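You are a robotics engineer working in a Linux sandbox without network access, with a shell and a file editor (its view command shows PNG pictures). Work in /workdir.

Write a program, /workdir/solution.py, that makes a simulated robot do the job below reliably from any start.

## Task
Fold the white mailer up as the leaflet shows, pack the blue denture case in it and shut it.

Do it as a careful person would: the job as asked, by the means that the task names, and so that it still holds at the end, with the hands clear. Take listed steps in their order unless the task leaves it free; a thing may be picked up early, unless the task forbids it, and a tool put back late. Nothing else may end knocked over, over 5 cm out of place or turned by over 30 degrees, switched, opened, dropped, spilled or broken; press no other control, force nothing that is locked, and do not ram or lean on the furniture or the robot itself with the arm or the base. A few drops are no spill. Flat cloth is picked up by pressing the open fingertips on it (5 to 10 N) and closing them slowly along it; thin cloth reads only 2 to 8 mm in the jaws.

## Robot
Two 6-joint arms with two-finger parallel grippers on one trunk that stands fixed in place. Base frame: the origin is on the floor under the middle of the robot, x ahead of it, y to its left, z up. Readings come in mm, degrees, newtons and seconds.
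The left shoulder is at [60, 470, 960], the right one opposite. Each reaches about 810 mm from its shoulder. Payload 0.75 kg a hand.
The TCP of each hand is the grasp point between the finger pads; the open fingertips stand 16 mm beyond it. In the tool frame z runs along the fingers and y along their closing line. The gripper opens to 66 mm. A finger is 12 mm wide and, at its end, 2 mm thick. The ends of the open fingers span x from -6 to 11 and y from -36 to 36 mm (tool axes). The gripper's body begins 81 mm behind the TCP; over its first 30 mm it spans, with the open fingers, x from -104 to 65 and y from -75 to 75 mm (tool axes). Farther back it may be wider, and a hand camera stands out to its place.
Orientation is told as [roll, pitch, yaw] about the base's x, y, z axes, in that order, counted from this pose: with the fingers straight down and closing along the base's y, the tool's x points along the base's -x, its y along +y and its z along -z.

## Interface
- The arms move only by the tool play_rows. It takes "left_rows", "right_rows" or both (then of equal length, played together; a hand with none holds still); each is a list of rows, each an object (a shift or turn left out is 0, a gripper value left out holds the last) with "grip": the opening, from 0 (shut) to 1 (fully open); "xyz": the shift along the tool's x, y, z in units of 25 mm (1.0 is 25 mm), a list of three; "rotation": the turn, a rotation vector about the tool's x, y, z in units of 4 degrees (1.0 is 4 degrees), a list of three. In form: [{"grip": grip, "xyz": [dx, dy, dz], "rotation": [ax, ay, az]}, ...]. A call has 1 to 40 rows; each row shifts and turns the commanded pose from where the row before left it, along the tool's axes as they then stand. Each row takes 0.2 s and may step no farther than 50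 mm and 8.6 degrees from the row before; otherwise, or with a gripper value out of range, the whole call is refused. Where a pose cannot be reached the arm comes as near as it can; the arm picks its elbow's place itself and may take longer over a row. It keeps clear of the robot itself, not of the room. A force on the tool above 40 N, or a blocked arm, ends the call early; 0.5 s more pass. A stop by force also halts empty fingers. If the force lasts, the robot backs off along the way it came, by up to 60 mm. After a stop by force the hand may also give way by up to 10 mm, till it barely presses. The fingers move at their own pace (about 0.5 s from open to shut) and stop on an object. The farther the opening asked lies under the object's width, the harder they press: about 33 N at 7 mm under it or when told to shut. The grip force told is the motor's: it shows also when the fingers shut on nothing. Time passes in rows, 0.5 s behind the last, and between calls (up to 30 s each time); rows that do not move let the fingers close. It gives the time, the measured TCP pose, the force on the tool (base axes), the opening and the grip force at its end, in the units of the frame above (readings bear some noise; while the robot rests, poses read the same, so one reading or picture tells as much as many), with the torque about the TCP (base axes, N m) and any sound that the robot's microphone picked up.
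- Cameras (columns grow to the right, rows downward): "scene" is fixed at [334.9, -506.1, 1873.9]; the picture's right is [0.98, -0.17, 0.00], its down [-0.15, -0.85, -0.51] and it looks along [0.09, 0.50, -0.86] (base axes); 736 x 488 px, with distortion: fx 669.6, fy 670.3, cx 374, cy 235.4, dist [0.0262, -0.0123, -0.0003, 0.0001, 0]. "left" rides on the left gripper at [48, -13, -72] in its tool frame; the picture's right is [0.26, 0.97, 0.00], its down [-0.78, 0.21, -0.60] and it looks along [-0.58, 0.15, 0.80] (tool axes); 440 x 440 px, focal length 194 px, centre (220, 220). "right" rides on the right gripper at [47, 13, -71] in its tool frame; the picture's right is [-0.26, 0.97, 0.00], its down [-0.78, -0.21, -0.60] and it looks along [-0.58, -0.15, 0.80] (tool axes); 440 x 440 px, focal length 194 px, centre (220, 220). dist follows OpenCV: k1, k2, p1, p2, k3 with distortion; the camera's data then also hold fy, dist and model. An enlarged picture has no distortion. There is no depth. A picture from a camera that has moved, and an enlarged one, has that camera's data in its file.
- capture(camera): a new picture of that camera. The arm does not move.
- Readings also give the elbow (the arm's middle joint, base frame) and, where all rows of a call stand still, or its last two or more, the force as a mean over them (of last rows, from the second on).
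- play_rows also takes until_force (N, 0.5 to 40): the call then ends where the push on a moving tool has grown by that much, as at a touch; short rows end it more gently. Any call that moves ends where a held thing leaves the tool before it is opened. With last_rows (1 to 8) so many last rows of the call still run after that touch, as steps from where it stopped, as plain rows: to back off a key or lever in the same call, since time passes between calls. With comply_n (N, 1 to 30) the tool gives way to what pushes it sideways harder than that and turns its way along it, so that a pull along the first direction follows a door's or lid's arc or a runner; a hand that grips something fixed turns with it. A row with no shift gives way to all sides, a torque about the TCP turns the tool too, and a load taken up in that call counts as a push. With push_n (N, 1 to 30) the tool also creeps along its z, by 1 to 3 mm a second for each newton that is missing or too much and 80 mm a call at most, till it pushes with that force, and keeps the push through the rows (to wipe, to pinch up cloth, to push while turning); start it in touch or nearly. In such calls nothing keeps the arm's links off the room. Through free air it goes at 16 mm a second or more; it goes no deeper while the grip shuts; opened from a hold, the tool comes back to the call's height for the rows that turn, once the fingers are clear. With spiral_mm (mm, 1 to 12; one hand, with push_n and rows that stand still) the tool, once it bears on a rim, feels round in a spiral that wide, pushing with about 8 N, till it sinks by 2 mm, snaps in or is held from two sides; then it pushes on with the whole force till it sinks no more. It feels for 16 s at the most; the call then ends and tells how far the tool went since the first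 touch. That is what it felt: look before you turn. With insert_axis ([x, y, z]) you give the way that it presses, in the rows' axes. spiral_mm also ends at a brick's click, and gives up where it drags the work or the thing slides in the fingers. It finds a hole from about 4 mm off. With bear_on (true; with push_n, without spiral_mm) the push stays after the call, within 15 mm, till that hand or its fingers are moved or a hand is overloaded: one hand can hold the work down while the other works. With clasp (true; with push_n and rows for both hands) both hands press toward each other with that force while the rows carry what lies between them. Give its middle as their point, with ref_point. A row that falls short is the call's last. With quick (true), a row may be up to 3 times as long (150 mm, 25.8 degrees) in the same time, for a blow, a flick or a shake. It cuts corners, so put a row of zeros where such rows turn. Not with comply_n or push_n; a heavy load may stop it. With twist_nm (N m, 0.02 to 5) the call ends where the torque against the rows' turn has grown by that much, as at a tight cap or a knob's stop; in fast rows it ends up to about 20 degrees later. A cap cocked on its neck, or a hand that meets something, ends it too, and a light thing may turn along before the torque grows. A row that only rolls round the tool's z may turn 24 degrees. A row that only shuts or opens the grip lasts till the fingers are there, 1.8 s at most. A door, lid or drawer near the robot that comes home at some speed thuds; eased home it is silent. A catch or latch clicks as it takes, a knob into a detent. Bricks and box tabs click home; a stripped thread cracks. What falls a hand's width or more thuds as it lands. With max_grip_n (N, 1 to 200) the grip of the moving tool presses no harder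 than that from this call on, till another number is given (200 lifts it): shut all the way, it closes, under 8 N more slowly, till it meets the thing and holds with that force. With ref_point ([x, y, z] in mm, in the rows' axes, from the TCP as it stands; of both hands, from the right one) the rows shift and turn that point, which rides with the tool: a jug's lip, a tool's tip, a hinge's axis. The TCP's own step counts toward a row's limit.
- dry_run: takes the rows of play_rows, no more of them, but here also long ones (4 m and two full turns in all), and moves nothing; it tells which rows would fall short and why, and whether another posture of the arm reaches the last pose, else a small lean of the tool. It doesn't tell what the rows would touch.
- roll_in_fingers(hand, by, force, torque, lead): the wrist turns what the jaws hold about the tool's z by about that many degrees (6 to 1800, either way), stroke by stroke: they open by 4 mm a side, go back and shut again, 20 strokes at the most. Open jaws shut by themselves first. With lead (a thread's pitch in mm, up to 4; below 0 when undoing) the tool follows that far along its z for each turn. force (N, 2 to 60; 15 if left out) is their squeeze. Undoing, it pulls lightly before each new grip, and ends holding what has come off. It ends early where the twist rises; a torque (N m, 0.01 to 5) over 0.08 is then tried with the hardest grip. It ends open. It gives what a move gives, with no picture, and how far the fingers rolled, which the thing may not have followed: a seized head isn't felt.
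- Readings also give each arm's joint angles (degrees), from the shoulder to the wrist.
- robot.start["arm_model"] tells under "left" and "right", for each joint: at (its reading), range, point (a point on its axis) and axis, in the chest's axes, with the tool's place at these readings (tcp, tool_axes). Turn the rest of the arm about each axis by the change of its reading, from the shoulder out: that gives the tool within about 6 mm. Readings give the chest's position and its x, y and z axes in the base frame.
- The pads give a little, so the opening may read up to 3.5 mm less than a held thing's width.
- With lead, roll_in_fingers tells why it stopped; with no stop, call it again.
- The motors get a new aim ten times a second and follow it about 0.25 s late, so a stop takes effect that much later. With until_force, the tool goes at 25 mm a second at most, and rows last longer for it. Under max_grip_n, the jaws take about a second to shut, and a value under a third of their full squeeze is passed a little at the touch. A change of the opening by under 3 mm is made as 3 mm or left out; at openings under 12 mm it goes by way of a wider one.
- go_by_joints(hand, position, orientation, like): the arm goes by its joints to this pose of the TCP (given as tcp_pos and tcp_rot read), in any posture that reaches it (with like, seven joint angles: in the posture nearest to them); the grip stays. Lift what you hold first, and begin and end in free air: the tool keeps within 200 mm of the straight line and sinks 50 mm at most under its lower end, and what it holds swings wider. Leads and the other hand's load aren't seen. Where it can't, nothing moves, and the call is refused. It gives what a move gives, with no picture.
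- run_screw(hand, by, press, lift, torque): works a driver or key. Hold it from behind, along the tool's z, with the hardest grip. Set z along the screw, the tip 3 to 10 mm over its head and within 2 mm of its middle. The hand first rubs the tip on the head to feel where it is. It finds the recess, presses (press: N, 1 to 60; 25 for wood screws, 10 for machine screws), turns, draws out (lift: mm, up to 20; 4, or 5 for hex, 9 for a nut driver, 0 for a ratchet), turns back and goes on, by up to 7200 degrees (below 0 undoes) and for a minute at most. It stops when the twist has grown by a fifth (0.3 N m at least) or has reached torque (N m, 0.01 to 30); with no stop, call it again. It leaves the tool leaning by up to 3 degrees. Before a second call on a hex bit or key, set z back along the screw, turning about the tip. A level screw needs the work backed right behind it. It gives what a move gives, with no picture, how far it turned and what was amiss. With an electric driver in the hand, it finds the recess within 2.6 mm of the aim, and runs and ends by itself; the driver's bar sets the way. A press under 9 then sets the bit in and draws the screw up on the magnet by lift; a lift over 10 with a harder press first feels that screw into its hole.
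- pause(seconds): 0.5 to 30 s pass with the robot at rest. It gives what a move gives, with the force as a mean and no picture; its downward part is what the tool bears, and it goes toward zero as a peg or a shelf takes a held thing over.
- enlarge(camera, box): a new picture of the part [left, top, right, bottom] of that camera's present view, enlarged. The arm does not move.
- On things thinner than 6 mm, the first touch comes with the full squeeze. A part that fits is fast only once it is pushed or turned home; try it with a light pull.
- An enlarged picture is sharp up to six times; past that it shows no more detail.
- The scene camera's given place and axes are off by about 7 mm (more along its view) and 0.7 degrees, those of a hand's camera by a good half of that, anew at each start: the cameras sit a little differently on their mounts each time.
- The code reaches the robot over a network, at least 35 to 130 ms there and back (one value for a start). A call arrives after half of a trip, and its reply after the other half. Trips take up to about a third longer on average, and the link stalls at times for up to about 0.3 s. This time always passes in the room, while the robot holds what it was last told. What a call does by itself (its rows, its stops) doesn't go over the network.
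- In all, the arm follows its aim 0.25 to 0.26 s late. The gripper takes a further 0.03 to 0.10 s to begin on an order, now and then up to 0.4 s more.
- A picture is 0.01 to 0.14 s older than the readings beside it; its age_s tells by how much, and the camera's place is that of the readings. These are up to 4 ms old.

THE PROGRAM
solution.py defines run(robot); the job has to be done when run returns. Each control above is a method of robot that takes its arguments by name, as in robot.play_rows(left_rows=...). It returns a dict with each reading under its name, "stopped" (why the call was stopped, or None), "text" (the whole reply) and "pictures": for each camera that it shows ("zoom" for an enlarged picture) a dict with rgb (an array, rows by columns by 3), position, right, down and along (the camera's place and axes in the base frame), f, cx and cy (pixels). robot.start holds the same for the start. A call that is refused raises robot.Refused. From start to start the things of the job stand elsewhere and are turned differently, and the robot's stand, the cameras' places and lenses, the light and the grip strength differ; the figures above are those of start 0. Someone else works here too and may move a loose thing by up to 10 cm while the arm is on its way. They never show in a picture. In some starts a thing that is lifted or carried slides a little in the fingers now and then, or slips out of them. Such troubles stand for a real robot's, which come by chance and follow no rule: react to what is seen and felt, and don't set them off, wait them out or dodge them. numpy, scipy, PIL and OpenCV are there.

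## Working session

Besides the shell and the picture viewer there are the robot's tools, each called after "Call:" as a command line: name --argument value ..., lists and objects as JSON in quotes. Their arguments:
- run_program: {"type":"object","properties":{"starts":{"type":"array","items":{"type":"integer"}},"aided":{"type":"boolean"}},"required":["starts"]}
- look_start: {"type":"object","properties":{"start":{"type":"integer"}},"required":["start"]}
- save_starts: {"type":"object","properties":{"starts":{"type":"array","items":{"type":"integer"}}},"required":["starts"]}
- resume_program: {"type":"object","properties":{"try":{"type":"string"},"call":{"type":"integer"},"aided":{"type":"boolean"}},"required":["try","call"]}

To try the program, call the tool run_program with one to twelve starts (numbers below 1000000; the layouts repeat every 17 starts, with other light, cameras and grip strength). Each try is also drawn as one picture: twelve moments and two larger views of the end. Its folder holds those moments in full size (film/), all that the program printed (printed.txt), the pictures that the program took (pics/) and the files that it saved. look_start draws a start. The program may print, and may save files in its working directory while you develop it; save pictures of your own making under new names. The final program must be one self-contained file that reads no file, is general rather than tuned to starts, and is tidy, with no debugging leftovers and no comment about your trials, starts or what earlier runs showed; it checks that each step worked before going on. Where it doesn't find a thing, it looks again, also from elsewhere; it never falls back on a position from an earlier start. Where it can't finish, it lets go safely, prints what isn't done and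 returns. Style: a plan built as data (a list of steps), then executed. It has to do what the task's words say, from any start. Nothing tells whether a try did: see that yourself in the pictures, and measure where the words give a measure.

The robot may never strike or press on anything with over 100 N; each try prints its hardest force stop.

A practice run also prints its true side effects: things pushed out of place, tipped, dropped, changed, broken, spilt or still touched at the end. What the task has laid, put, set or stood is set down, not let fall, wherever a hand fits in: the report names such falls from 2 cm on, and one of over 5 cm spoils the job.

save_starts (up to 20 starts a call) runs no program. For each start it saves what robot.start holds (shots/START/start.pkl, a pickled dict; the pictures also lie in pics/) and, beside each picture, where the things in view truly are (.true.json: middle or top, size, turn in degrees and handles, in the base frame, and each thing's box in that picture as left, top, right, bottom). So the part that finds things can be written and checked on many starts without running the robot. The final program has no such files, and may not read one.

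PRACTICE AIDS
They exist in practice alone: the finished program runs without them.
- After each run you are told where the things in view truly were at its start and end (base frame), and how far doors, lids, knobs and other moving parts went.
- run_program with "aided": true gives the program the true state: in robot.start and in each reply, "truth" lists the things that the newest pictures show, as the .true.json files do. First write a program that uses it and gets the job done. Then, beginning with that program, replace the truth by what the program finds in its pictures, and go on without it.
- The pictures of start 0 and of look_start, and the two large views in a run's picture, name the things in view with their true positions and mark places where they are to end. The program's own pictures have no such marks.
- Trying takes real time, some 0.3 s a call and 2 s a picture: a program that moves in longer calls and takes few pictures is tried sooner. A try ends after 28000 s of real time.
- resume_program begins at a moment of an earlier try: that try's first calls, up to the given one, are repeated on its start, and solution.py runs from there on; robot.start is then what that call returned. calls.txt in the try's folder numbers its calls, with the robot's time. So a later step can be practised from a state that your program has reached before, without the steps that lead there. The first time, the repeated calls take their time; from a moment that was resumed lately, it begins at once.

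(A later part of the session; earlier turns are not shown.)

```bash
cd /workdir && cat src/a_geom.py src/b_model.py
```

```text
from dataclasses import dataclass, field, replace
from itertools import islice

import cv2
import numpy as np
from scipy.optimize import least_squares
from scipy.spatial.transform import Rotation

HANDS = ("left", "right")
UP = np.array([0.0, 0.0, 1.0])


# ---------------------------------------------------------------- frames

def unit(v):
    v = np.asarray(v, float)
    return v / np.linalg.norm(v)


def limited(v, most):
    return v * min(1.0, most / (np.linalg.norm(v) + 1e-9))


def wrap(degrees):
    return (np.asarray(degrees) + 180.0) % 360.0 - 180.0


def cross(a, b):
    return np.array([a[1] * b[2] - a[2] * b[1], a[2] * b[0] - a[0] * b[2], a[0] * b[1] - a[1] * b[0]])


def turn(axis, degrees):
    """Rotation matrix about a unit axis."""
    x, y, z = axis
    k = np.array([[0, -z, y], [z, 0, -x], [-y, x, 0]], float)
    a = np.radians(degrees)
    return np.eye(3) + np.sin(a) * k + (1 - np.cos(a)) * k @ k


def turn_y(degrees):
    c, s = np.cos(np.radians(degrees)), np.sin(np.radians(degrees))
    return np.array([[c, 0, s], [0, 1, 0], [-s, 0, c]])


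def turn_z(degrees):
    c, s = np.cos(np.radians(degrees)), np.sin(np.radians(degrees))
    return np.array([[c, -s, 0], [s, c, 0], [0, 0, 1]])


def bearing(v):
    return np.degrees(np.arctan2(v[1], v[0]))


def pose(rotation=np.eye(3), position=(0, 0, 0)):
    t = np.eye(4)
    t[:3, :3], t[:3, 3] = rotation, position
    return t


def level(x, y, height, yaw):
    return pose(turn_z(yaw), (x, y, height))


def slid(frame, x):
    """A level frame, shifted along its own x and y and turned about its z."""
    return frame @ level(x[0], x[1], 0.0, x[2])


def inverse(t):
    return pose(t[:3, :3].T, -t[:3, :3].T @ t[:3, 3])


def place(t, points):
    return np.asarray(points, float) @ t[:3, :3].T + t[:3, 3]


def rotation_vector(matrix):
    return np.degrees(cv2.Rodrigues(np.ascontiguousarray(matrix))[0].ravel())


def from_rotation_vector(degrees):
    return cv2.Rodrigues(np.radians(np.asarray(degrees, float)))[0]


def aim(along, closing):
    """Tool axes with the fingers along one direction and closing as nearly as can be along another."""
    z = unit(along)
    y = unit(np.asarray(closing, float) - z * (z @ closing))
    return np.stack([cross(y, z), y, z], 1)


def slant(heading, lean):
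    """Direction that leans from straight down toward a heading."""
    h, a = np.radians([heading, lean])
    return np.array([np.cos(h) * np.sin(a), np.sin(h) * np.sin(a), -np.cos(a)])


def attitude(heading, lean, roll):
    """Tool axes: fingers leaning from straight down toward a heading; at no roll they close across it."""
    return turn_z(heading) @ turn_y(180 - lean) @ turn_z(roll)


def blend(a, b, share):
    step = rotation_vector(a[:3, :3].T @ b[:3, :3])
    return pose(a[:3, :3] @ from_rotation_vector(step * share), a[:3, 3] + (b[:3, 3] - a[:3, 3]) * share)


def gap(a, b):
    """Distance and angle between two poses."""
    return np.linalg.norm(a[:3, 3] - b[:3, 3]), np.linalg.norm(rotation_vector(a[:3, :3].T @ b[:3, :3]))


TOOL_DOWN = np.diag([-1.0, 1.0, -1.0])


def read_pose(reply, hand):
    angles = Rotation.from_euler("xyz", reply[hand + "_tcp_rot"], degrees=True)
    return pose(angles.as_matrix() @ TOOL_DOWN, reply[hand + "_tcp_pos"])


def told_angles(t):
    return Rotation.from_matrix(t[:3, :3] @ TOOL_DOWN).as_euler("xyz", degrees=True)


# ---------------------------------------------------------------- the arms' kinematics

SHOULDER = {"left": np.array([60.0, 470.0, 960.0]), "right": np.array([60.0, -470.0, 960.0])}
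UPPER_ARM = np.array([59.5, 0.0, 300.0])
FOREARM = 300.0
WRIST_TO_TCP = 200.0
JOINT_LOW = np.array([-175.0, -104.0, 2.0, -175.0, -105.0, -175.0])
JOINT_HIGH = np.array([175.0, 70.0, 178.0, 175.0, 126.0, 175.0])


def chain(hand, q):
    """Tool pose, and a point and an axis for each joint."""
    base = turn_z(q[0])
    shoulder = SHOULDER[hand]
    elbow = shoulder + base @ turn_y(q[1]) @ UPPER_ARM
    fore = base @ turn_y(q[1] + q[2])
    wrist = elbow + FOREARM * fore[:, 2]
    rolled = fore @ turn_z(q[3])
    tool = rolled @ turn_y(q[4]) @ turn_z(q[5])
    points = np.array([shoulder, shoulder, elbow, wrist, wrist, wrist])
    axes = np.array([UP, base[:, 1], base[:, 1], fore[:, 2], rolled[:, 1], tool[:, 2]])
    return pose(tool, wrist + WRIST_TO_TCP * tool[:, 2]), points, axes


def forward(hand, q):
    return chain(hand, q)[0]


def postures(hand, t):
    """The two wrist postures that give a tool pose; none where the arm is too short."""
    w = t[:3, 3] - WRIST_TO_TCP * t[:3, 2] - SHOULDER[hand]
    out, upper = np.hypot(w[0], w[1]), np.linalg.norm(UPPER_ARM)
    bend = (w @ w - upper ** 2 - FOREARM ** 2) / (2 * upper * FOREARM)
    if abs(bend) >= 1:
        return []
    bend, offset = np.arccos(bend), np.arctan2(UPPER_ARM[0], UPPER_ARM[2])
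    lift = np.arctan2(out, w[2]) - np.arctan2(FOREARM * np.sin(bend), upper + FOREARM * np.cos(bend))
    arm = np.degrees([np.arctan2(w[1], w[0]), lift - offset, bend + offset])
    m = (turn_z(arm[0]) @ turn_y(arm[1] + arm[2])).T @ t[:3, :3]
    a, b, c = np.degrees([np.arctan2(m[1, 2], m[0, 2]), np.arccos(np.clip(m[2, 2], -1, 1)),
                          np.arctan2(m[2, 1], -m[2, 0])])
    return [np.r_[arm, a, b, c], np.r_[arm, wrap(a + 180), -b, wrap(c + 180)]]


def nearest_posture(hand, t, near):
    options = [near + wrap(q - near) for q in postures(hand, t)]
    return min(options, key=lambda q: np.abs(q - near).sum()) if options else None


def gravity_torques(hand, q):
    tool, points, axes = chain(hand, q)
    shoulder, elbow, wrist = points[0], points[2], points[3]
    masses = ((0.8, shoulder + 0.68 * (elbow - shoulder), 2), (0.74, elbow + 0.62 * (wrist - elbow), 3),
              (0.85, wrist + 80 * tool[:3, 2], 5))
    total = np.zeros(6)
    for mass, centre, joints in masses:
        lever = (centre - points[:joints]) / 1000.0
        total[:joints] += 9.81 * mass * (axes[:joints, 1] * lever[:, 0] - axes[:joints, 0] * lever[:, 1])
    return total


# ---------------------------------------------------------------- the fingers

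TIP = np.array([3.5, 0.0, 16.0])


def fingertip(finger, opening):
    """The inner edge of a fingertip; finger is +1 or -1 along the tool's y, or 0 for the middle between both."""
    return TIP + (0.0, finger * opening / 2, 0.0)


def finger_edges(finger, opening, depths=np.arange(0.0, 68.0, 1.0)):
    """Points along the four long edges of one finger, or of both."""
    lows, highs = -2.0 - 0.397 * depths, 9.5 + 0.287 * depths
    inner, outer = opening / 2 + 0.096 * depths, opening / 2 + np.minimum(2.0 + 0.445 * depths, 25.0)
    return np.vstack([np.stack([x, s * y, TIP[2] - depths], 1)
                      for s in ([finger] if finger else [-1, 1]) for x in (lows, highs) for y in (inner, outer)])


HAND_BOXES = np.array([[(-19, 19), (-75, 75), (-102, -74)], [(-116, 12), (-28, 28), (-137, -93)],
                       [(19, 65), (-38, 38), (-100, -70)], [(-29, 29), (-29, 29), (-225, -134)],
                       [(-22, 24), (-50, 50), (-74, -25)]], float)
HAND_BODY = np.vstack([np.stack(np.meshgrid(*(np.linspace(*span, 3) for span in box)), -1).reshape(-1, 3)
                       for box in HAND_BOXES[:4]])
PLATE_X, PLATE_Z = 185.0, 833.0
ARM_RADIUS = 32.0


def hand_gap(tool, points, opening=None):
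    """The distance between the hand's body, with the fingers if their opening is given, and the nearest of some points."""
    boxes, local = HAND_BOXES, place(inverse(tool), points)[:, None]
    if opening is not None:
        boxes = np.vstack([boxes, [[(-12, 17), (-opening / 2 - 12, opening / 2 + 12), (-25, TIP[2])]]])
    return np.linalg.norm(np.maximum(np.maximum(boxes[..., 0] - local, local - boxes[..., 1]), 0), axis=2).min()


def arm_points(hand, q):
    """Points of the hand's body, and points along the middle of the links."""
    tool, joints, _ = chain(hand, q)
    return place(tool, HAND_BODY), np.vstack([np.linspace(joints[3], joints[2], 8), np.linspace(joints[2], joints[0], 6)])


def room(hand, q, height):
    """The least room that a posture leaves to its limits (degrees), to the bench and to the trunk's plate (mm)."""
    body, links = arm_points(hand, q)

    def off_plate(points):
        return np.maximum(points[:, 0] - PLATE_X, points[:, 2] - PLATE_Z).min()

    return min((q - JOINT_LOW).min(), (JOINT_HIGH - q).min(), q[2] - 15.0, q[4] - 6.0, 135.0 - abs(q[3]),
               body[:, 2].min() - height, off_plate(body) - 5.0, off_plate(links[:10]) - ARM_RADIUS - 5.0)


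def within_reach(hand, tool, point):
    """The tool pose itself or, where the arm is too short for it, the same leant a little about its working point."""
    pivot = place(tool, point)
    axis = unit(cross(tool[:3, 2], pivot - SHOULDER[hand]))
    for degrees in np.arange(0.0, 16.0, 0.5):
        r = turn(axis, degrees)
        leant = pose(r, pivot - r @ pivot) @ tool
        if any(q[1] < JOINT_HIGH[1] - 4.5 and q[2] > 20 for q in postures(hand, leant)):
            return leant
    return tool


def easy_posture(hand, tool, margin=4.0):
    """The posture with the wrist bent forward, if the tool pose can be reached so."""
    options = postures(hand, tool)
    if options and (options[0] > JOINT_LOW + margin).all() and (options[0] < JOINT_HIGH - margin).all():
        return options[0]
    return None


# ---------------------------------------------------------------- the mailer
# Mailer frame: origin on the bench under the middle of the floor panel, x toward the right wall,
# y toward the lid, z up. Outlines run anticlockwise on the flat blank.

CARD = 2.9
FLOOR_X, FLOOR_Y, WALL = 78.2, 51.5, 53.0
EAR_X, WING_X, LID_Y, TUCK_Y = 75.0, 67.0, 104.5, 204.0
TOP_X, INNER_X, INNER_END = 131.3, 138.2, 189.1


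def mirrored(points, sx=1, sy=1):
    points = np.array(points, float) * (sx, sy)
    return points if sx * sy > 0 else points[::-1]


def both_halves(right_half):
    return np.vstack([mirrored(right_half), mirrored(right_half, -1)])


def mailer_panels():
    """name: (parent, point on the crease, direction away from the crease, outline)."""
    notch = [(11.0 * np.sin(a), -104.4 + 11.0 * np.cos(a)) for a in np.radians([15, 45, 70, 90])]
    corner = [(41 + 22.0 * np.cos(a), 227.6 + 22.0 * np.sin(a)) for a in np.radians([0, 22, 45, 68, 90])]
    ear = [(EAR_X, 54.9), (118.4, 54.9), (122.5, 58.9), (122.5, 86.6), (97.3, 100.9), (EAR_X, 102.4)]
    wing = [(WING_X, 107.1), (76, 108.4), (84.2, 112.9), (93.9, 122.3), (103.4, 134.9), (111.2, 149.3),
            (111.2, 181.0), (WING_X, 197.1)]
    panels = {
        "floor": (None, (0, 0), (1, 0), both_halves([(FLOOR_X, -FLOOR_Y), (FLOOR_X, FLOOR_Y)])),
        "front": ("floor", (0, -FLOOR_Y), (0, -1), both_halves(notch + [(75.5, -104.4), (75.5, -FLOOR_Y)])),
        "back": ("floor", (0, FLOOR_Y), (0, 1), both_halves([(75.5, FLOOR_Y), (75.5, LID_Y)])),
        "lid": ("back", (0, LID_Y), (0, 1), both_halves([(68.3, LID_Y), (68.3, TUCK_Y)])),
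        "tuck": ("lid", (0, TUCK_Y), (0, 1), both_halves([(63.0, TUCK_Y)] + corner)),
    }
    for side, s in (("left", -1), ("right", 1)):
        outer = [(FLOOR_X, -52.9), (131.9, -52.9), (131.9, 52.9), (FLOOR_X, 52.9)]
        top = [(TOP_X, -48.9), (INNER_X, -48.7), (INNER_X, 48.7), (TOP_X, 48.9)]
        inner = [(INNER_X, -48.7), (INNER_END, -45.9), (INNER_END, 45.9), (INNER_X, 48.7)]
        panels[side + " outer"] = ("floor", (s * FLOOR_X, 0), (s, 0), mirrored(outer, s))
        panels[side + " top"] = (side + " outer", (s * TOP_X, 0), (s, 0), mirrored(top, s))
        panels[side + " inner"] = (side + " top", (s * INNER_X, 0), (s, 0), mirrored(inner, s))
        panels[side + " front ear"] = ("front", (s * EAR_X, 0), (s, 0), mirrored(ear, s, -1))
        panels[side + " back ear"] = ("back", (s * EAR_X, 0), (s, 0), mirrored(ear, s))
        panels[side + " wing"] = ("lid", (s * WING_X, 0), (s, 0), mirrored(wing, s))
    return panels


PANELS = mailer_panels()
CREASES = tuple(name for name in PANELS if name != "floor")
SLOTS = [mirrored([(69.6, -11), (69.6, 11), (74.1, 11), (74.1, -11)], s) for s in (-1, 1)]


def panel_frames(angles):
    """For each panel the map from flat-blank coordinates into the mailer frame."""
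    frames = {}
    for name, (parent, point, away, _) in PANELS.items():
        if parent is None:
            frames[name] = np.eye(4)
            continue
        r = turn((away[1], -away[0], 0), angles.get(name, 0.0))
        pivot = np.array([point[0], point[1], CARD / 2])
        frames[name] = frames[parent] @ pose(r, pivot - r @ pivot)
    return frames


def inside_outline(outline, points):
    a, b = outline[:, None], np.roll(outline, -1, 0)[:, None]
    x, y = points[None, :, 0], points[None, :, 1]
    spans = (a[..., 1] > y) != (b[..., 1] > y)
    at = a[..., 0] + (y - a[..., 1]) * (b[..., 0] - a[..., 0]) / (b[..., 1] - a[..., 1] + 1e-9)
    return (spans & (x < at)).sum(0) % 2 == 1


def on_blank(points):
    return np.any([inside_outline(p[3], points) for p in PANELS.values()], 0)


def outline_samples(spacing=5.0):
    """Points along every panel's outline: panel index, point, outward normal, and whether the edge is a cut one."""
    rows = []
    loops = [(i, p[3]) for i, p in enumerate(PANELS.values())] + [(0, slot) for slot in SLOTS]
    for index, loop in loops:
        for a, b in zip(loop, np.roll(loop, -1, 0)):
            length = np.linalg.norm(b - a)
            count = max(1, int(length / spacing))
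            normal = np.array([b[1] - a[1], a[0] - b[0]]) / length
            rows += [(index, *(a + (b - a) * (k + 0.5) / count), *normal) for k in range(count)]
    rows = np.array(rows)
    panel, points, normals = rows[:, 0].astype(int), rows[:, 1:3], rows[:, 3:5]
    beyond = points + 0.8 * normals
    in_slot = np.any([inside_outline(slot, beyond) for slot in SLOTS], 0)
    return panel, points, normals, ~on_blank(beyond) | in_slot


OUTLINE = outline_samples(3.0)


def box_points(box, angles):
    """Points on the edges of all panels of the mailer as it stands."""
    frames, flat = list(panel_frames(angles).values()), np.c_[OUTLINE[1], np.full(len(OUTLINE[1]), CARD / 2)]
    return np.vstack([place(box @ frame, flat[OUTLINE[0] == k][::3]) for k, frame in enumerate(frames)])
```

```bash
cd /workdir && cat src/c_arm.py
```

```text
# ---------------------------------------------------------------- moving the arms

SAG = np.array([0.0, 0.15, 0.15, 1.0, 0.6, 0.0])  # degrees per N m of the arm's own weight
STIFFNESS = np.radians([43.0, 265.0, 227.0, 10.0, 37.0, 10.0])  # N m per degree
STICTION = np.array([0.21, 0.15, 0.3, 0.13, 0.1, 0.28])  # degrees
STICTION_PER_LOAD = np.array([0.0, 0.068, 0.0, 0.0, 0.0, 0.0])
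ROW_MM, ROW_DEGREES, MOST_ROWS = 48.0, 8.3, 40
NO_PUSH, NO_AID = np.zeros(3), np.zeros(6)


class Failure(Exception):
    """A step could not be done."""


class Slip(Failure):
    """Something has left the fingers."""


@dataclass
class Way:
    """A pose on a hand's way, the force that its fingertip is to exert there and the pace of getting there."""
    tool: np.ndarray
    push: np.ndarray = field(default_factory=lambda: NO_PUSH)
    pace: float = 25.0
    opening: float = None
    aid: np.ndarray = field(default_factory=lambda: NO_AID)


class Arm:
    """One arm: its readings, its commanded pose, and how its soft joints lag behind their command."""

    def __init__(self, hand, reply):
        self.hand = hand
        self.side = -1 if hand == "left" else 1
        self.offsets = np.zeros(6)
        self.read(reply)
        self.goal = self.joints
        self.command = forward(hand, self.reading)
        self.trim = np.zeros(6)
        self.sense = np.zeros(6)
        self.load = NO_AID
        self.point = TIP
        self.opening = 66.0
        self.home = np.array([25.0 * self.side, -22.0, 112.0, 0.0, 75.0, 0.0])

    def read(self, reply):
        a, s = reply[self.hand + "_joint angles"], self.side
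        coarse = np.array([s * a[0], a[1], a[3], s * a[4], a[5], s * a[6]])
        fine = nearest_posture(self.hand, read_pose(reply, self.hand), coarse)
        self.reading = (coarse + fine) / 2 if fine is not None and np.abs(fine - coarse).max() < 0.2 else coarse
        self.width = reply[self.hand + "_grip_width"]
        self.force = np.array(reply[self.hand + "_contact_force"])

    @property
    def joints(self):
        return self.reading + self.offsets

    @property
    def tool(self):
        return forward(self.hand, self.joints)

    @property
    def aimed(self):
        return forward(self.hand, self.goal)

    def correct(self, offsets):
        """Take up a better knowledge of how the joints stand against their readings."""
        self.goal, self.offsets = self.goal + offsets - self.offsets, offsets

    def restart(self, moving):
        """After a stop the command is the measured pose; an arm that was moving goes on from there."""
        self.command = forward(self.hand, self.reading)
        if moving:
            self.goal, self.load, self.trim = self.joints, NO_AID, np.zeros(6)

    def told_joints(self, q):
        s = self.side
        return [float(v) for v in (s * q[0], q[1], 0.0, q[2], s * q[3], q[4], s * q[5])]

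    def order(self, q, load=NO_AID):
        """The joint command under which the arm rests at q, with its joints wound up by a load."""
        weight = gravity_torques(self.hand, q)
        lag = SAG * weight - self.sense * (STICTION + STICTION_PER_LOAD * np.abs(weight))
        return np.clip(q - self.offsets - lag + load, JOINT_LOW + 0.3, JOINT_HIGH - 0.3)

    def levers(self, q):
        """How the working point moves with each joint, in metres for a radian."""
        tool, points, axes = chain(self.hand, q)
        return np.cross(axes, place(tool, self.point) - points) / 1000.0

    def stiffness(self):
        """Newtons for each millimetre that the working point is pushed aside."""
        levers = self.levers(self.goal)
        return np.linalg.inv(1000.0 * levers.T @ (levers * np.radians(1.0) / STIFFNESS[:, None]))

    def miss(self):
        return place(self.aimed, self.point) - place(self.tool, self.point)

    def trace(self, ways):
        """Joint postures, loads and openings along a way, one for each row."""
        out, q, tool, load = [], self.goal, self.aimed, self.load
        for way in ways:
            far, turned = gap(tool, way.tool)
            count = int(max(1, np.ceil(far / way.pace - 0.01), np.ceil(turned / 6.0)))
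            for k in range(1, count + 1):
                q = nearest_posture(self.hand, within_reach(self.hand, blend(tool, way.tool, k / count), self.point), q)
                if q is None or (q < JOINT_LOW).any() or (q > JOINT_HIGH).any():
                    raise Failure(f"the {self.hand} arm cannot follow its way")
                wanted = self.levers(q) @ way.push / STIFFNESS + way.aid
                out.append((q, load + (wanted - load) * k / count, way.opening))
            tool, load = way.tool, wanted
        return out

    def sweep(self, q, opening=None, lift=0.0):
        """A trace straight through joint space, raised where the fingers would dip, and arched by some lift."""
        start, end = self.aimed, forward(self.hand, q)
        far, turned = gap(start, end)
        self.trim = np.zeros(6)
        count = int(max(1, np.ceil((far + 2 * lift) / 36.0), np.ceil(turned / 7.0), np.ceil(np.abs(q - self.goal).max() / 7.0)))
        out = []
        for share in np.arange(1, count + 1) / count:
            between = self.goal + (q - self.goal) * share
            tip = place(forward(self.hand, between), TIP)
            dip = (1 - share) * place(start, TIP)[2] + share * place(end, TIP)[2] - tip[2]
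            rise = max(dip, 0.0) + lift * max(np.sin(np.pi * share), 0.0) ** 0.7
            between[1] -= np.degrees(rise / np.linalg.norm((tip - SHOULDER[self.hand])[:2]))
            out.append((between, NO_AID, opening))
        return out

    def rows(self, trace):
        """Rows that take the arm along a trace; the arm's state is moved on to its end."""
        rows = []
        for q, load, opening in trace:
            self.sense = np.where(np.abs(q - self.goal) > 0.04, np.sign(q - self.goal), self.sense)
            self.goal, self.load = q, load
            start, end = self.command, forward(self.hand, self.order(q, load))
            end = pose(from_rotation_vector(self.trim[3:]) @ end[:3, :3], end[:3, 3] + self.trim[:3])
            far, turned = gap(start, end)
            count = int(max(1, np.ceil(far / ROW_MM), np.ceil(turned / ROW_DEGREES)))
            for k in range(1, count + 1):
                target = blend(start, end, k / count)
                step = inverse(self.command) @ target
                rows.append({"xyz": [float(v) for v in step[:3, 3] / 25.0],
                             "rotation": [float(v) for v in rotation_vector(step[:3, :3]) / 4.0]})
                self.command = target
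            if opening is not None:
                self.opening = opening
                rows[-count]["grip"] = float(np.clip(opening / 66.0, 0.0, 1.0))
        return rows


class Rig:
    """Both arms."""

    def __init__(self, robot):
        self.robot = robot
        self.arms = {hand: Arm(hand, robot.start) for hand in HANDS}
        self.calls = self.clicks = 0

    def take(self, reply):
        self.calls += 1
        self.clicks += "click" in reply["text"]
        for arm in self.arms.values():
            arm.read(reply)
        return reply

    def play(self, traces, **options):
        rows = {hand: self.arms[hand].rows(trace) for hand, trace in traces.items()}
        length = max(len(r) for r in rows.values())
        for first in range(0, length, MOST_ROWS):
            part = {hand + "_rows": (r + [{"xyz": [0, 0, 0]}] * (length - len(r)))[first:first + MOST_ROWS]
                    for hand, r in rows.items()}
            reply = self.take(self.robot.play_rows(**part, **options))
            if reply["stopped"] or "out of reach" in reply["text"]:
                for hand in HANDS if reply["stopped"] else traces:
                    self.arms[hand].restart(hand in traces)
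                if "held thing left" in reply["text"]:
                    self.take(self.robot.pause(seconds=1.0))
                    raise Slip("a thing has slipped from the fingers")
                raise Failure("an arm was stopped on its way")

    def move(self, hand, *ways, **options):
        self.play({hand: self.arms[hand].trace(ways)}, **options)

    def sweep(self, hand, q, opening=None):
        self.play({hand: self.arms[hand].sweep(q, opening)})

    def follow(self, hand, ways, every=2, most=5.0):
        self.follow_together({hand: ways}, every, most)

    def follow_together(self, ways, every=2, most=5.0):
        """Go along ways against a resistance, helping each joint that lags with up to the most force.
        What only lay between open fingers may leave them on the way."""
        aids, count = dict.fromkeys(ways, NO_AID), len(next(iter(ways.values())))
        for first in [*range(0, count, every), count - 1]:
            part = {hand: [replace(way, aid=aids[hand]) for way in ways[hand][first:first + every]] for hand in ways}
            try:
                self.play({hand: self.arms[hand].trace(part[hand]) for hand in ways})
            except Slip:
                if any(self.arms[hand].opening == 0 for hand in ways):
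                    raise
                self.play({hand: arm.trace(part[hand][-1:]) if hand in ways else [(arm.goal, arm.load, None)]
                           for hand, arm in self.arms.items()})
            for hand in ways:
                arm = self.arms[hand]
                bound = most * np.maximum(np.linalg.norm(arm.levers(arm.goal), axis=1), 0.03) / STIFFNESS
                aids[hand] = np.clip(aids[hand] + 0.7 * (arm.goal - arm.joints), -bound, bound)

    def lean(self, hand, tool, force):
        """Come into touch and bear on, without sliding aside; gives the force that keeps it from sliding."""
        arm, extra = self.arms[hand], NO_PUSH
        self.move(hand, Way(tool, pace=4.0), Way(tool, 0.3 * force))
        level = np.array([1.0, 1.0, 0.0])
        first = arm.miss()
        for share in (0.65, 1.0, 1.0, 1.0):
            self.move(hand, Way(tool, share * force + extra), Way(tool, share * force + extra))
            slid = (arm.miss() - first) * level
            if share == 1.0 and np.linalg.norm(slid) < 1.5:
                break
            extra = limited(extra + 0.7 * level * (arm.stiffness() @ slid), 4.0)
        return extra

    def settle(self, hand):
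        """In free air, trim the command until the fingertip is where it is meant to be."""
        arm = self.arms[hand]
        for within in (0.8, 1.5, 2.2, 3.5):
            if np.linalg.norm(arm.miss()) < within:
                break
            miss = arm.goal - arm.joints
            off = np.abs(miss) > 0.06
            short, aimed = forward(hand, arm.goal - miss * off), arm.aimed
            arm.trim = arm.trim + np.r_[aimed[:3, 3] - short[:3, 3], rotation_vector(aimed[:3, :3] @ short[:3, :3].T)]
            arm.sense = np.where(off, np.sign(miss), arm.sense)
            self.play({hand: [(arm.goal, arm.load, None)]})

    def jump(self, hand, q):
        """Go by joints, through free air."""
        arm = self.arms[hand]
        arm.trim, arm.sense = np.zeros(6), np.sign(q - arm.joints)
        order = arm.order(q)
        target = forward(hand, order)
        self.take(self.robot.go_by_joints(hand=hand, position=[float(v) for v in target[:3, 3]],
                                          orientation=[float(v) for v in told_angles(target)],
                                          like=arm.told_joints(order)))
        arm.command, arm.goal, arm.load = target, q, NO_AID
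```

```bash
cd /workdir && cat src/g_job.py src/i_plan.py
```

```text
# ---------------------------------------------------------------- handling the mailer

SIDE = {"left": -1, "right": 1}
OTHER = {"left": "right", "right": "left"}


def sided(vector, hand):
    """A point or offset that is given for the mailer's right side, on either side."""
    return np.array([SIDE[hand] * vector[0], *vector[1:]], float)


def sided_attitude(angles, hand):
    heading, lean, roll = angles
    return (heading, lean, roll) if hand == "right" else (180 - heading, lean, -roll)


def part_way(a, b, share):
    return tuple(np.add(a, share * np.subtract(b, a)))


def raised(tool, height):
    return pose(tool[:3, :3], tool[:3, 3] + height * UP)


@dataclass
class Key:
    """A moment of a fold: the creases' angles, the tool's attitude, opening and push, and how far out its tip has slid."""
    angles: tuple
    attitude: tuple
    opening: float = 0.0
    force: float = 0.0
    slide: float = 0.0


def between_keys(keys, step=9.0):
    out = [keys[0]]
    for a, b in zip(keys, keys[1:]):
        count = int(np.ceil(max(1, np.abs(np.subtract(b.angles, a.angles)).sum() / step, abs(b.slide - a.slide) / 5,
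                                abs(b.opening - a.opening) / 22)))
        for share in np.arange(1, count + 1) / count:
            out.append(Key(*(np.add(u, np.subtract(v, u) * share) for u, v in zip(vars(a).values(), vars(b).values()))))
    return out


class Bench:
    """The arms at work, with what is known of the mailer's place, its creases and the case."""

    def __init__(self, robot):
        self.rig = Rig(robot)
        self.eyes = Eyes(self.rig)
        self.room = self.box = self.case = None
        self.angles = dict.fromkeys(CREASES, 0.0)
        self.bent, self.unsure = set(), []
        self.seen_at = self.case_seen_at = None
        self.busy, self.taken_from = set(), None
        self.pressed, self.clicks_before = set(), dict.fromkeys(HANDS, 0)

    # -------- looking

    def expect(self, angles):
        """Notes where some creases are about to go; the next look seeks them over their whole range."""
        self.angles = {**self.angles, **angles}
        self.bent.update(angles)
        self.unsure += [name for name in angles if name not in self.unsure and not name.endswith(("top", "inner"))]

    def look(self):
        """Measures the mailer's place and its creases anew, unless the arms have rested since the last look."""
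        if self.seen_at != self.rig.calls:
            self.box, angles, _ = self.eyes.track(self.box, self.angles, self.unsure)
            self.angles = {name: angles[name] if name in self.bent else 0.0 for name in CREASES}
            self.unsure, self.seen_at = [], self.rig.calls

    def confirm(self):
        """Before the first touch: the mailer must still be where the hand is bound for."""
        box = self.box
        self.look()
        far, turned = gap(box, self.box)
        if far > 4.5 or turned > 3:
            raise Failure("the mailer has been moved")
        self.box = box

    def in_box(self, case):
        return (np.abs(place(inverse(self.box), case[:3, 3])[:2]) < (FLOOR_X, FLOOR_Y)).all()

    def see_case(self, view):
        """Measures the case's place in a picture; false if it is not plainly in view."""
        def hidden(points):
            return hidden_by_panels(frames_of(self.box, self.angles), points, view.frame[:3, 3])[1:].any(0)

        case, miss = find_case(view, self.box[2, 3], hidden)
        if case is not None and self.in_box(case):
            case, miss = find_case(view, self.box[2, 3] + CARD, hidden)
        if miss < 3.0:
            self.case, self.case_seen_at = case, self.rig.calls
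        return miss < 3.0

    # -------- poses

    def at(self, point, axes, tip=TIP):
        """The tool pose that puts a fingertip at a point; point and axes are in the mailer frame."""
        return self.box @ pose(axes, np.asarray(point, float) - axes @ tip)

    def resting(self, point, angles, opening=0.0):
        return self.box @ touching(np.array(point, float), attitude(*angles), opening)

    def shifted(self, tool, offset):
        return pose(tool[:3, :3], tool[:3, 3] + self.box[:3, :3] @ offset)

    def backward(self, tool):
        return -self.box[:3, :3].T @ tool[:3, 2]

    def frame(self, panel, **angles):
        return panel_frames({**self.angles, **angles})[panel]

    def touch(self, panel, spot, angles, key, finger):
        """The way point at which a finger just touches a panel's outer face, with its tip over a spot of it."""
        frame, spot = self.frame(panel, **angles), spot + key.slide * np.array(PANELS[panel][2])
        axes, tip = attitude(*key.attitude), fingertip(finger, key.opening)
        flat = (finger_edges(finger, key.opening) - tip) @ axes.T @ frame[:3, :3] + (*spot, 0.0)
        depth = flat[inside_outline(PANELS[panel][3], flat), 2].max()
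        return Way(self.at(place(frame, (*spot, -depth)), axes, tip), key.force * self.box[:3, :3] @ frame[:3, 2],
                   pace=12.0, opening=key.opening)

    def arc(self, panel, spot, creases, keys, finger=0):
        return [self.touch(panel, spot, dict(zip(creases, key.angles)), key, finger) for key in between_keys(keys)]

    def on_front_wall(self, x, angle, sway, roll, radius=26.0):
        """The tool pose for holding the front wall from above, swayed in the wall's plane."""
        frame = self.frame("front", front=angle)
        along = frame[:3, :3] @ (np.sin(np.radians(sway)), np.cos(np.radians(sway)), 0.0)
        return self.at(place(frame, (x, -FLOOR_Y - radius, CARD / 2)), aim(along, roll * frame[:3, 2]))

    def tipped(self, axis, pivot, degrees):
        r = turn(unit(axis), degrees)
        return self.box @ pose(r, pivot - r @ pivot)

    # -------- moves

    def wait(self, seconds):
        self.rig.take(self.rig.robot.pause(seconds=seconds))

    def sweep(self, hand, q, opening=None):
        """Through free air to a posture, in as low an arch as keeps clear of the mailer."""
        arm, points = self.rig.arms[hand], box_points(self.box, self.angles)
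        width = max(arm.width, opening or 0.0)

        def spare(joints):
            links = arm_points(hand, joints)[1][:4, None]
            return min(hand_gap(forward(hand, joints), points, width), np.linalg.norm(links - points, axis=2).min() - ARM_RADIUS)

        wanted = min(22.0, spare(arm.goal) - 2, spare(q) - 2)
        traces = [arm.sweep(q, opening, lift) for lift in (0, 30, 60, 100, 150)]
        self.rig.play({hand: max(traces, key=lambda trace: min(wanted, *(spare(row[0]) for row in trace)))})

    def travel(self, hand, tool, opening=None, tip=TIP):
        """Through free air to a pose."""
        q = easy_posture(hand, within_reach(hand, tool, tip))
        if q is None:
            raise Failure(f"the {hand} arm cannot reach its work")
        self.rig.arms[hand].point = tip
        self.sweep(hand, q, opening)

    def approach(self, hand, tool, offsets, opening, tip=TIP, check=None):
        """Come up to a pose by way of places beside it, and stop exactly at the last of them."""
        stops = [self.shifted(tool, offset) for offset in offsets]
        self.travel(hand, stops[0], opening, tip)
        if check or not self.busy:
            (check or self.confirm)()
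        self.busy.add(hand)
        self.rig.move(hand, *(Way(stop) for stop in stops[1:]))
        if np.linalg.norm(self.rig.arms[hand].miss()) > 14:
            raise Failure(f"something is in the {hand} hand's way")
        self.rig.settle(hand)

    def withdraw(self, hand, offsets, rest=True):
        start = self.rig.arms[hand].aimed
        self.rig.move(hand, *(Way(self.shifted(start, offset), pace=20.0) for offset in offsets))
        self.busy.discard(hand)
        if rest:
            self.rest(hand)

    def rest(self, hand):
        self.sweep(hand, self.rig.arms[hand].home)

    def press(self, hand, tool, force, opening=0.0, check=None):
        """Set the fingertips down on something flat."""
        back = self.backward(tool)
        self.approach(hand, tool, [90 * back + (0, 0, 20), 8 * back], opening, check=check)
        self.rig.move(hand, Way(tool, pace=5.0), Way(tool, -force * UP))

    def unpress(self, hand, rest=True):
        self.withdraw(hand, [(0, 0, 0), (0, 0, 5), 90 * self.backward(self.rig.arms[hand].aimed) + (0, 0, 20)], rest)

    def grip(self, hand, tool, opening=26.0, back=80.0):
        away = self.backward(tool)
        self.approach(hand, tool, [(back + 30) * away, 12 * away], opening)
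        self.rig.move(hand, Way(tool, pace=8.0))
        self.rig.move(hand, Way(tool, opening=0.0), Way(tool), Way(tool))

    def ungrip(self, hand, opening=24.0, back=100.0, rest=True):
        tool = self.rig.arms[hand].aimed
        self.rig.move(hand, Way(tool), Way(tool, opening=opening), Way(tool))
        self.withdraw(hand, [back * self.backward(tool)], rest)

    def bear(self, hand, force):
        self.rig.move(hand, Way(self.rig.arms[hand].aimed, -force * UP))

    def carry(self, hand, boxes, share=1.0):
        """Take the held mailer through some poses; the hand makes only a share of their turn."""
        tool = self.rig.arms[hand].aimed
        ends = [box @ inverse(self.box) @ tool for box in boxes]
        self.rig.move(hand, *(Way(pose(blend(tool, end, share)[:3, :3], end[:3, 3]), pace=20.0) for end in ends))
        self.box = boxes[-1]


# ---------------------------------------------------------------- getting to know the bench

def park_arms(bench):
    """Each arm gets the resting place from which it hides the least of the bench."""
    for hand, arm in bench.rig.arms.items():
        swings = (25, 10, -10, -30, -50) if hand == "right" else (25, 10, 0)
        options = [np.r_[arm.side * swing, arm.home[1:]] for swing in swings]
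        arm.home = options[np.argmin([bench.eyes.hidden_share(hand, q, BENCH_HEIGHT) + 0.01 * k for k, q in enumerate(options)])]
        bench.rig.jump(hand, arm.home)


def calibrate(bench, count):
    """Each hand looks at the flat blank from many sides; that tells how its joints and its camera truly stand."""
    eyes, rig = bench.eyes, bench.rig
    lie = eyes.find_blank()
    bench.box = eyes.lies[lie]
    for hand in HANDS:
        for _ in range(3):
            sights = []
            for q in eyes.viewpoints(hand, eyes.lies[lie], count, len(eyes.sights)):
                rig.sweep(hand, q, 0)
                sights.append(Sight(hand, rig.arms[hand].reading, eyes.hand_view(hand), lie))
                eyes.measure(sights[-1])
            bench.rest(hand)
            sights, lie = [sight for sight in sights if sight.blank is not None], eyes.find_blank()
            eyes.sights += [sight for sight in sights if sight.lie == lie]
            if sum(sight.lie == lie and sight.hand == hand for sight in eyes.sights) >= 0.6 * count:
                break
        else:
            raise Failure(f"the {hand} hand's camera does not find the mailer")
    if eyes.adjust() > 2.0:
        raise Failure("the cameras do not agree")
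    eyes.place_scene()
    bench.box = eyes.lies[lie]


def locate_case(bench):
    """Finds the case: with the scene camera, or else with the hands' cameras from here and there."""
    eyes = bench.eyes
    if bench.case_seen_at == bench.rig.calls:
        return
    case = find_case(eyes.overview(), bench.box[2, 3])[0]
    if case is not None and bench.see_case(eyes.close_up(place(case, CASE_HULL), 70.0)):
        return
    for hand, swing in (("right", 35), ("right", 12), ("right", 58), ("left", -35), ("left", -12)):
        bench.sweep(hand, np.array([swing, 5.0, 85.0, 0.0, 85.0, 0.0]), 66)
        found = bench.see_case(eyes.hand_view(hand))
        bench.rest(hand)
        if found:
            return
    raise Failure("the case is not to be seen")


def survey(bench):
    eyes = bench.eyes
    for sight in eyes.sights:
        sight.view.frame = eyes.lies[sight.lie] @ inverse(sight.blank)
    locate_case(bench)
    scene = eyes.overview()
    edge = find_bench_edge([sight.view for sight in eyes.sights] + [scene], bench.box)
    if edge is None:
        raise Failure("the bench's edge is not to be seen")
    bench.room = Room(scene, edge, bench.box, bench.case)


# ---------------------------------------------------------------- checking the steps

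def case_is_clear(bench):
    bench.look()
    locate_case(bench)
    return bench.room.gap(bench.room.work_zone(bench.box), bench.case, CASE_RING) > 3 and in_reach(bench.case, -12)


def overhangs(bench):
    bench.look()
    off = inverse(bench.room.overhang) @ bench.box
    return abs(off[0, 3]) < 18 and abs(off[1, 3]) < 7 and abs(bearing(off[:, 0])) < 4.5


def is_near(bench, goal, far, turned):
    bench.look()
    return (np.array(gap(bench.box, goal)) < (far, turned)).all()


def is_at_edge(bench):
    return is_near(bench, bench.room.overhang, 32, 9)


def is_at_work(bench):
    """Once the lid hangs over the front wall, the mailer stays where it is."""
    return is_near(bench, bench.room.work, 15, 7) or bench.angles["lid"] > 20


def folded(least, *creases):
    def check(bench, *_):
        bench.look()
        return all(bench.angles[crease] > least for crease in creases)
    return check


def side_is_home(bench, hand):
    bench.look()
    return is_locked(bench.angles, hand) and hand in bench.pressed


def is_packed(bench):
    bench.look()
    locate_case(bench)
    return bench.in_box(bench.case)


def lies_along(bench):
    return is_packed(bench) and (np.abs(place(inverse(bench.box) @ bench.case, CASE_RING)[:, :2] - CASE_MIDDLE) < (54, 37)).all()


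def is_shut(bench):
    bench.look()
    return bench.angles["lid"] > 86 and bench.angles["tuck"] > 70


# ---------------------------------------------------------------- the plan

@dataclass
class Step:
    """Something to do until its check holds; a step with no check is done once it has run through.
    The steps that it needs are checked before each try, and done again if need be; twice over, as one may undo another."""
    name: str
    act: object
    check: object = None
    arguments: tuple = ()
    needs: tuple = ()
    tries: int = 4


CLEAR = Step("slide the case out of the way", clear_case, case_is_clear)
OVERHANG = Step("slide the mailer to the bench's edge", lambda bench: slide_blank(bench, bench.room.overhang), overhangs,
                needs=(CLEAR,), tries=8)
AT_EDGE = Step("bring the mailer back to the edge", lambda bench: carry_to(bench, bench.room.overhang), is_at_edge)
AT_WORK = Step("set the mailer between the hands", lambda bench: carry_to(bench, bench.room.work), is_at_work)
PACKED = Step("pack the case", pack_case, is_packed, needs=(AT_WORK,), tries=8)
ALONG = Step("turn the case along the box", turn_case, lies_along, needs=(PACKED, AT_WORK), tries=5)

PLAN = [
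    Step("park the arms", park_arms),
    Step("calibrate on the flat mailer", calibrate, None, (11,)),
    Step("survey the bench", survey),
    CLEAR,
    OVERHANG,
    Step("calibrate at the place of work", calibrate, None, (6,)),
    Step("fold the front wall up", fold_front, folded(70, "front"), needs=(CLEAR, OVERHANG)),
    Step("raise the back wall", raise_back, folded(30, "back"), needs=(AT_EDGE,)),
    Step("fold the back wall up", fold_back, folded(72, "back"), needs=(AT_EDGE,)),
    AT_WORK,
    Step("fold the left ears in", fold_ears, folded(72, "left back ear", "left front ear"), ("left",), (AT_WORK,)),
    Step("fold the right ears in", fold_ears, folded(72, "right back ear", "right front ear"), ("right",), (AT_WORK,)),
    Step("roll the left wall over its ears", fold_side, side_is_home, ("left",), (AT_WORK,)),
    Step("roll the right wall over its ears", fold_side, side_is_home, ("right",), (AT_WORK,)),
    Step("fold the tuck", fold_tuck, folded(52, "tuck"), needs=(AT_WORK,)),
    PACKED,
    ALONG,
    Step("fold the left wing", fold_wing, folded(70, "left wing"), ("left",), (AT_WORK, ALONG)),
    Step("fold the right wing", fold_wing, folded(70, "right wing"), ("right",), (AT_WORK, ALONG)),
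    Step("shut the lid", shut_lid, is_shut, needs=(AT_WORK,)),
]


def let_go(bench):
    """Puts back what is carried, opens the fingers, draws the hands back the way they point, and takes them to rest."""
    def attempt(action, *arguments, **options):
        try:
            action(*arguments, **options)
        except (Failure, bench.rig.robot.Refused):
            return False
        return True

    if bench.taken_from is not None and holds_case(bench, "right"):
        attempt(put_case_back, bench)
    bench.taken_from = None
    for hand in sorted(bench.busy, key=lambda hand: bench.rig.arms[hand].force[2]):
        arm = bench.rig.arms[hand]
        tool, back = arm.tool, bench.backward(arm.tool)
        attempt(bench.rig.move, hand, Way(tool), Way(tool, opening=min(66, arm.width + 22)), Way(tool), max_grip_n=200)
        for offsets in ([60 * back, 75 * back + (0, 0, 40)], [20 * back, 20 * back + (0, 0, 70)], [(0, 0, 80)]):
            if attempt(bench.withdraw, hand, offsets, rest=False):
                break
    bench.busy.clear()
    for hand, arm in bench.rig.arms.items():
        if bench.box is not None:
            attempt(bench.rest, hand)
        attempt(bench.rig.jump, hand, arm.home)


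def carry_out(bench, step):
    """Does a step, and again where it has not worked; gives None or what went wrong last."""
    trouble = None
    for attempt in range(step.tries + 1):
        try:
            if step.check and step.check(bench, *step.arguments):
                return None
            if attempt < step.tries:
                for need in 2 * step.needs:
                    if carry_out(bench, need):
                        return "could not " + need.name
                step.act(bench, *step.arguments)
                if not step.check:
                    return None
                trouble = "it did not hold"
        except (Failure, bench.rig.robot.Refused) as error:
            trouble = str(error)
            print(f"{step.name}: {trouble}")
            let_go(bench)
    return trouble


def run(robot):
    bench = Bench(robot)
    for index, step in enumerate(PLAN):
        trouble = carry_out(bench, step)
        if trouble:
            print(f"Stopped ({trouble}). Not done: " + "; ".join(rest.name for rest in PLAN[index:]) + ".")
            return
    print("The mailer is folded, packed and shut.")
```

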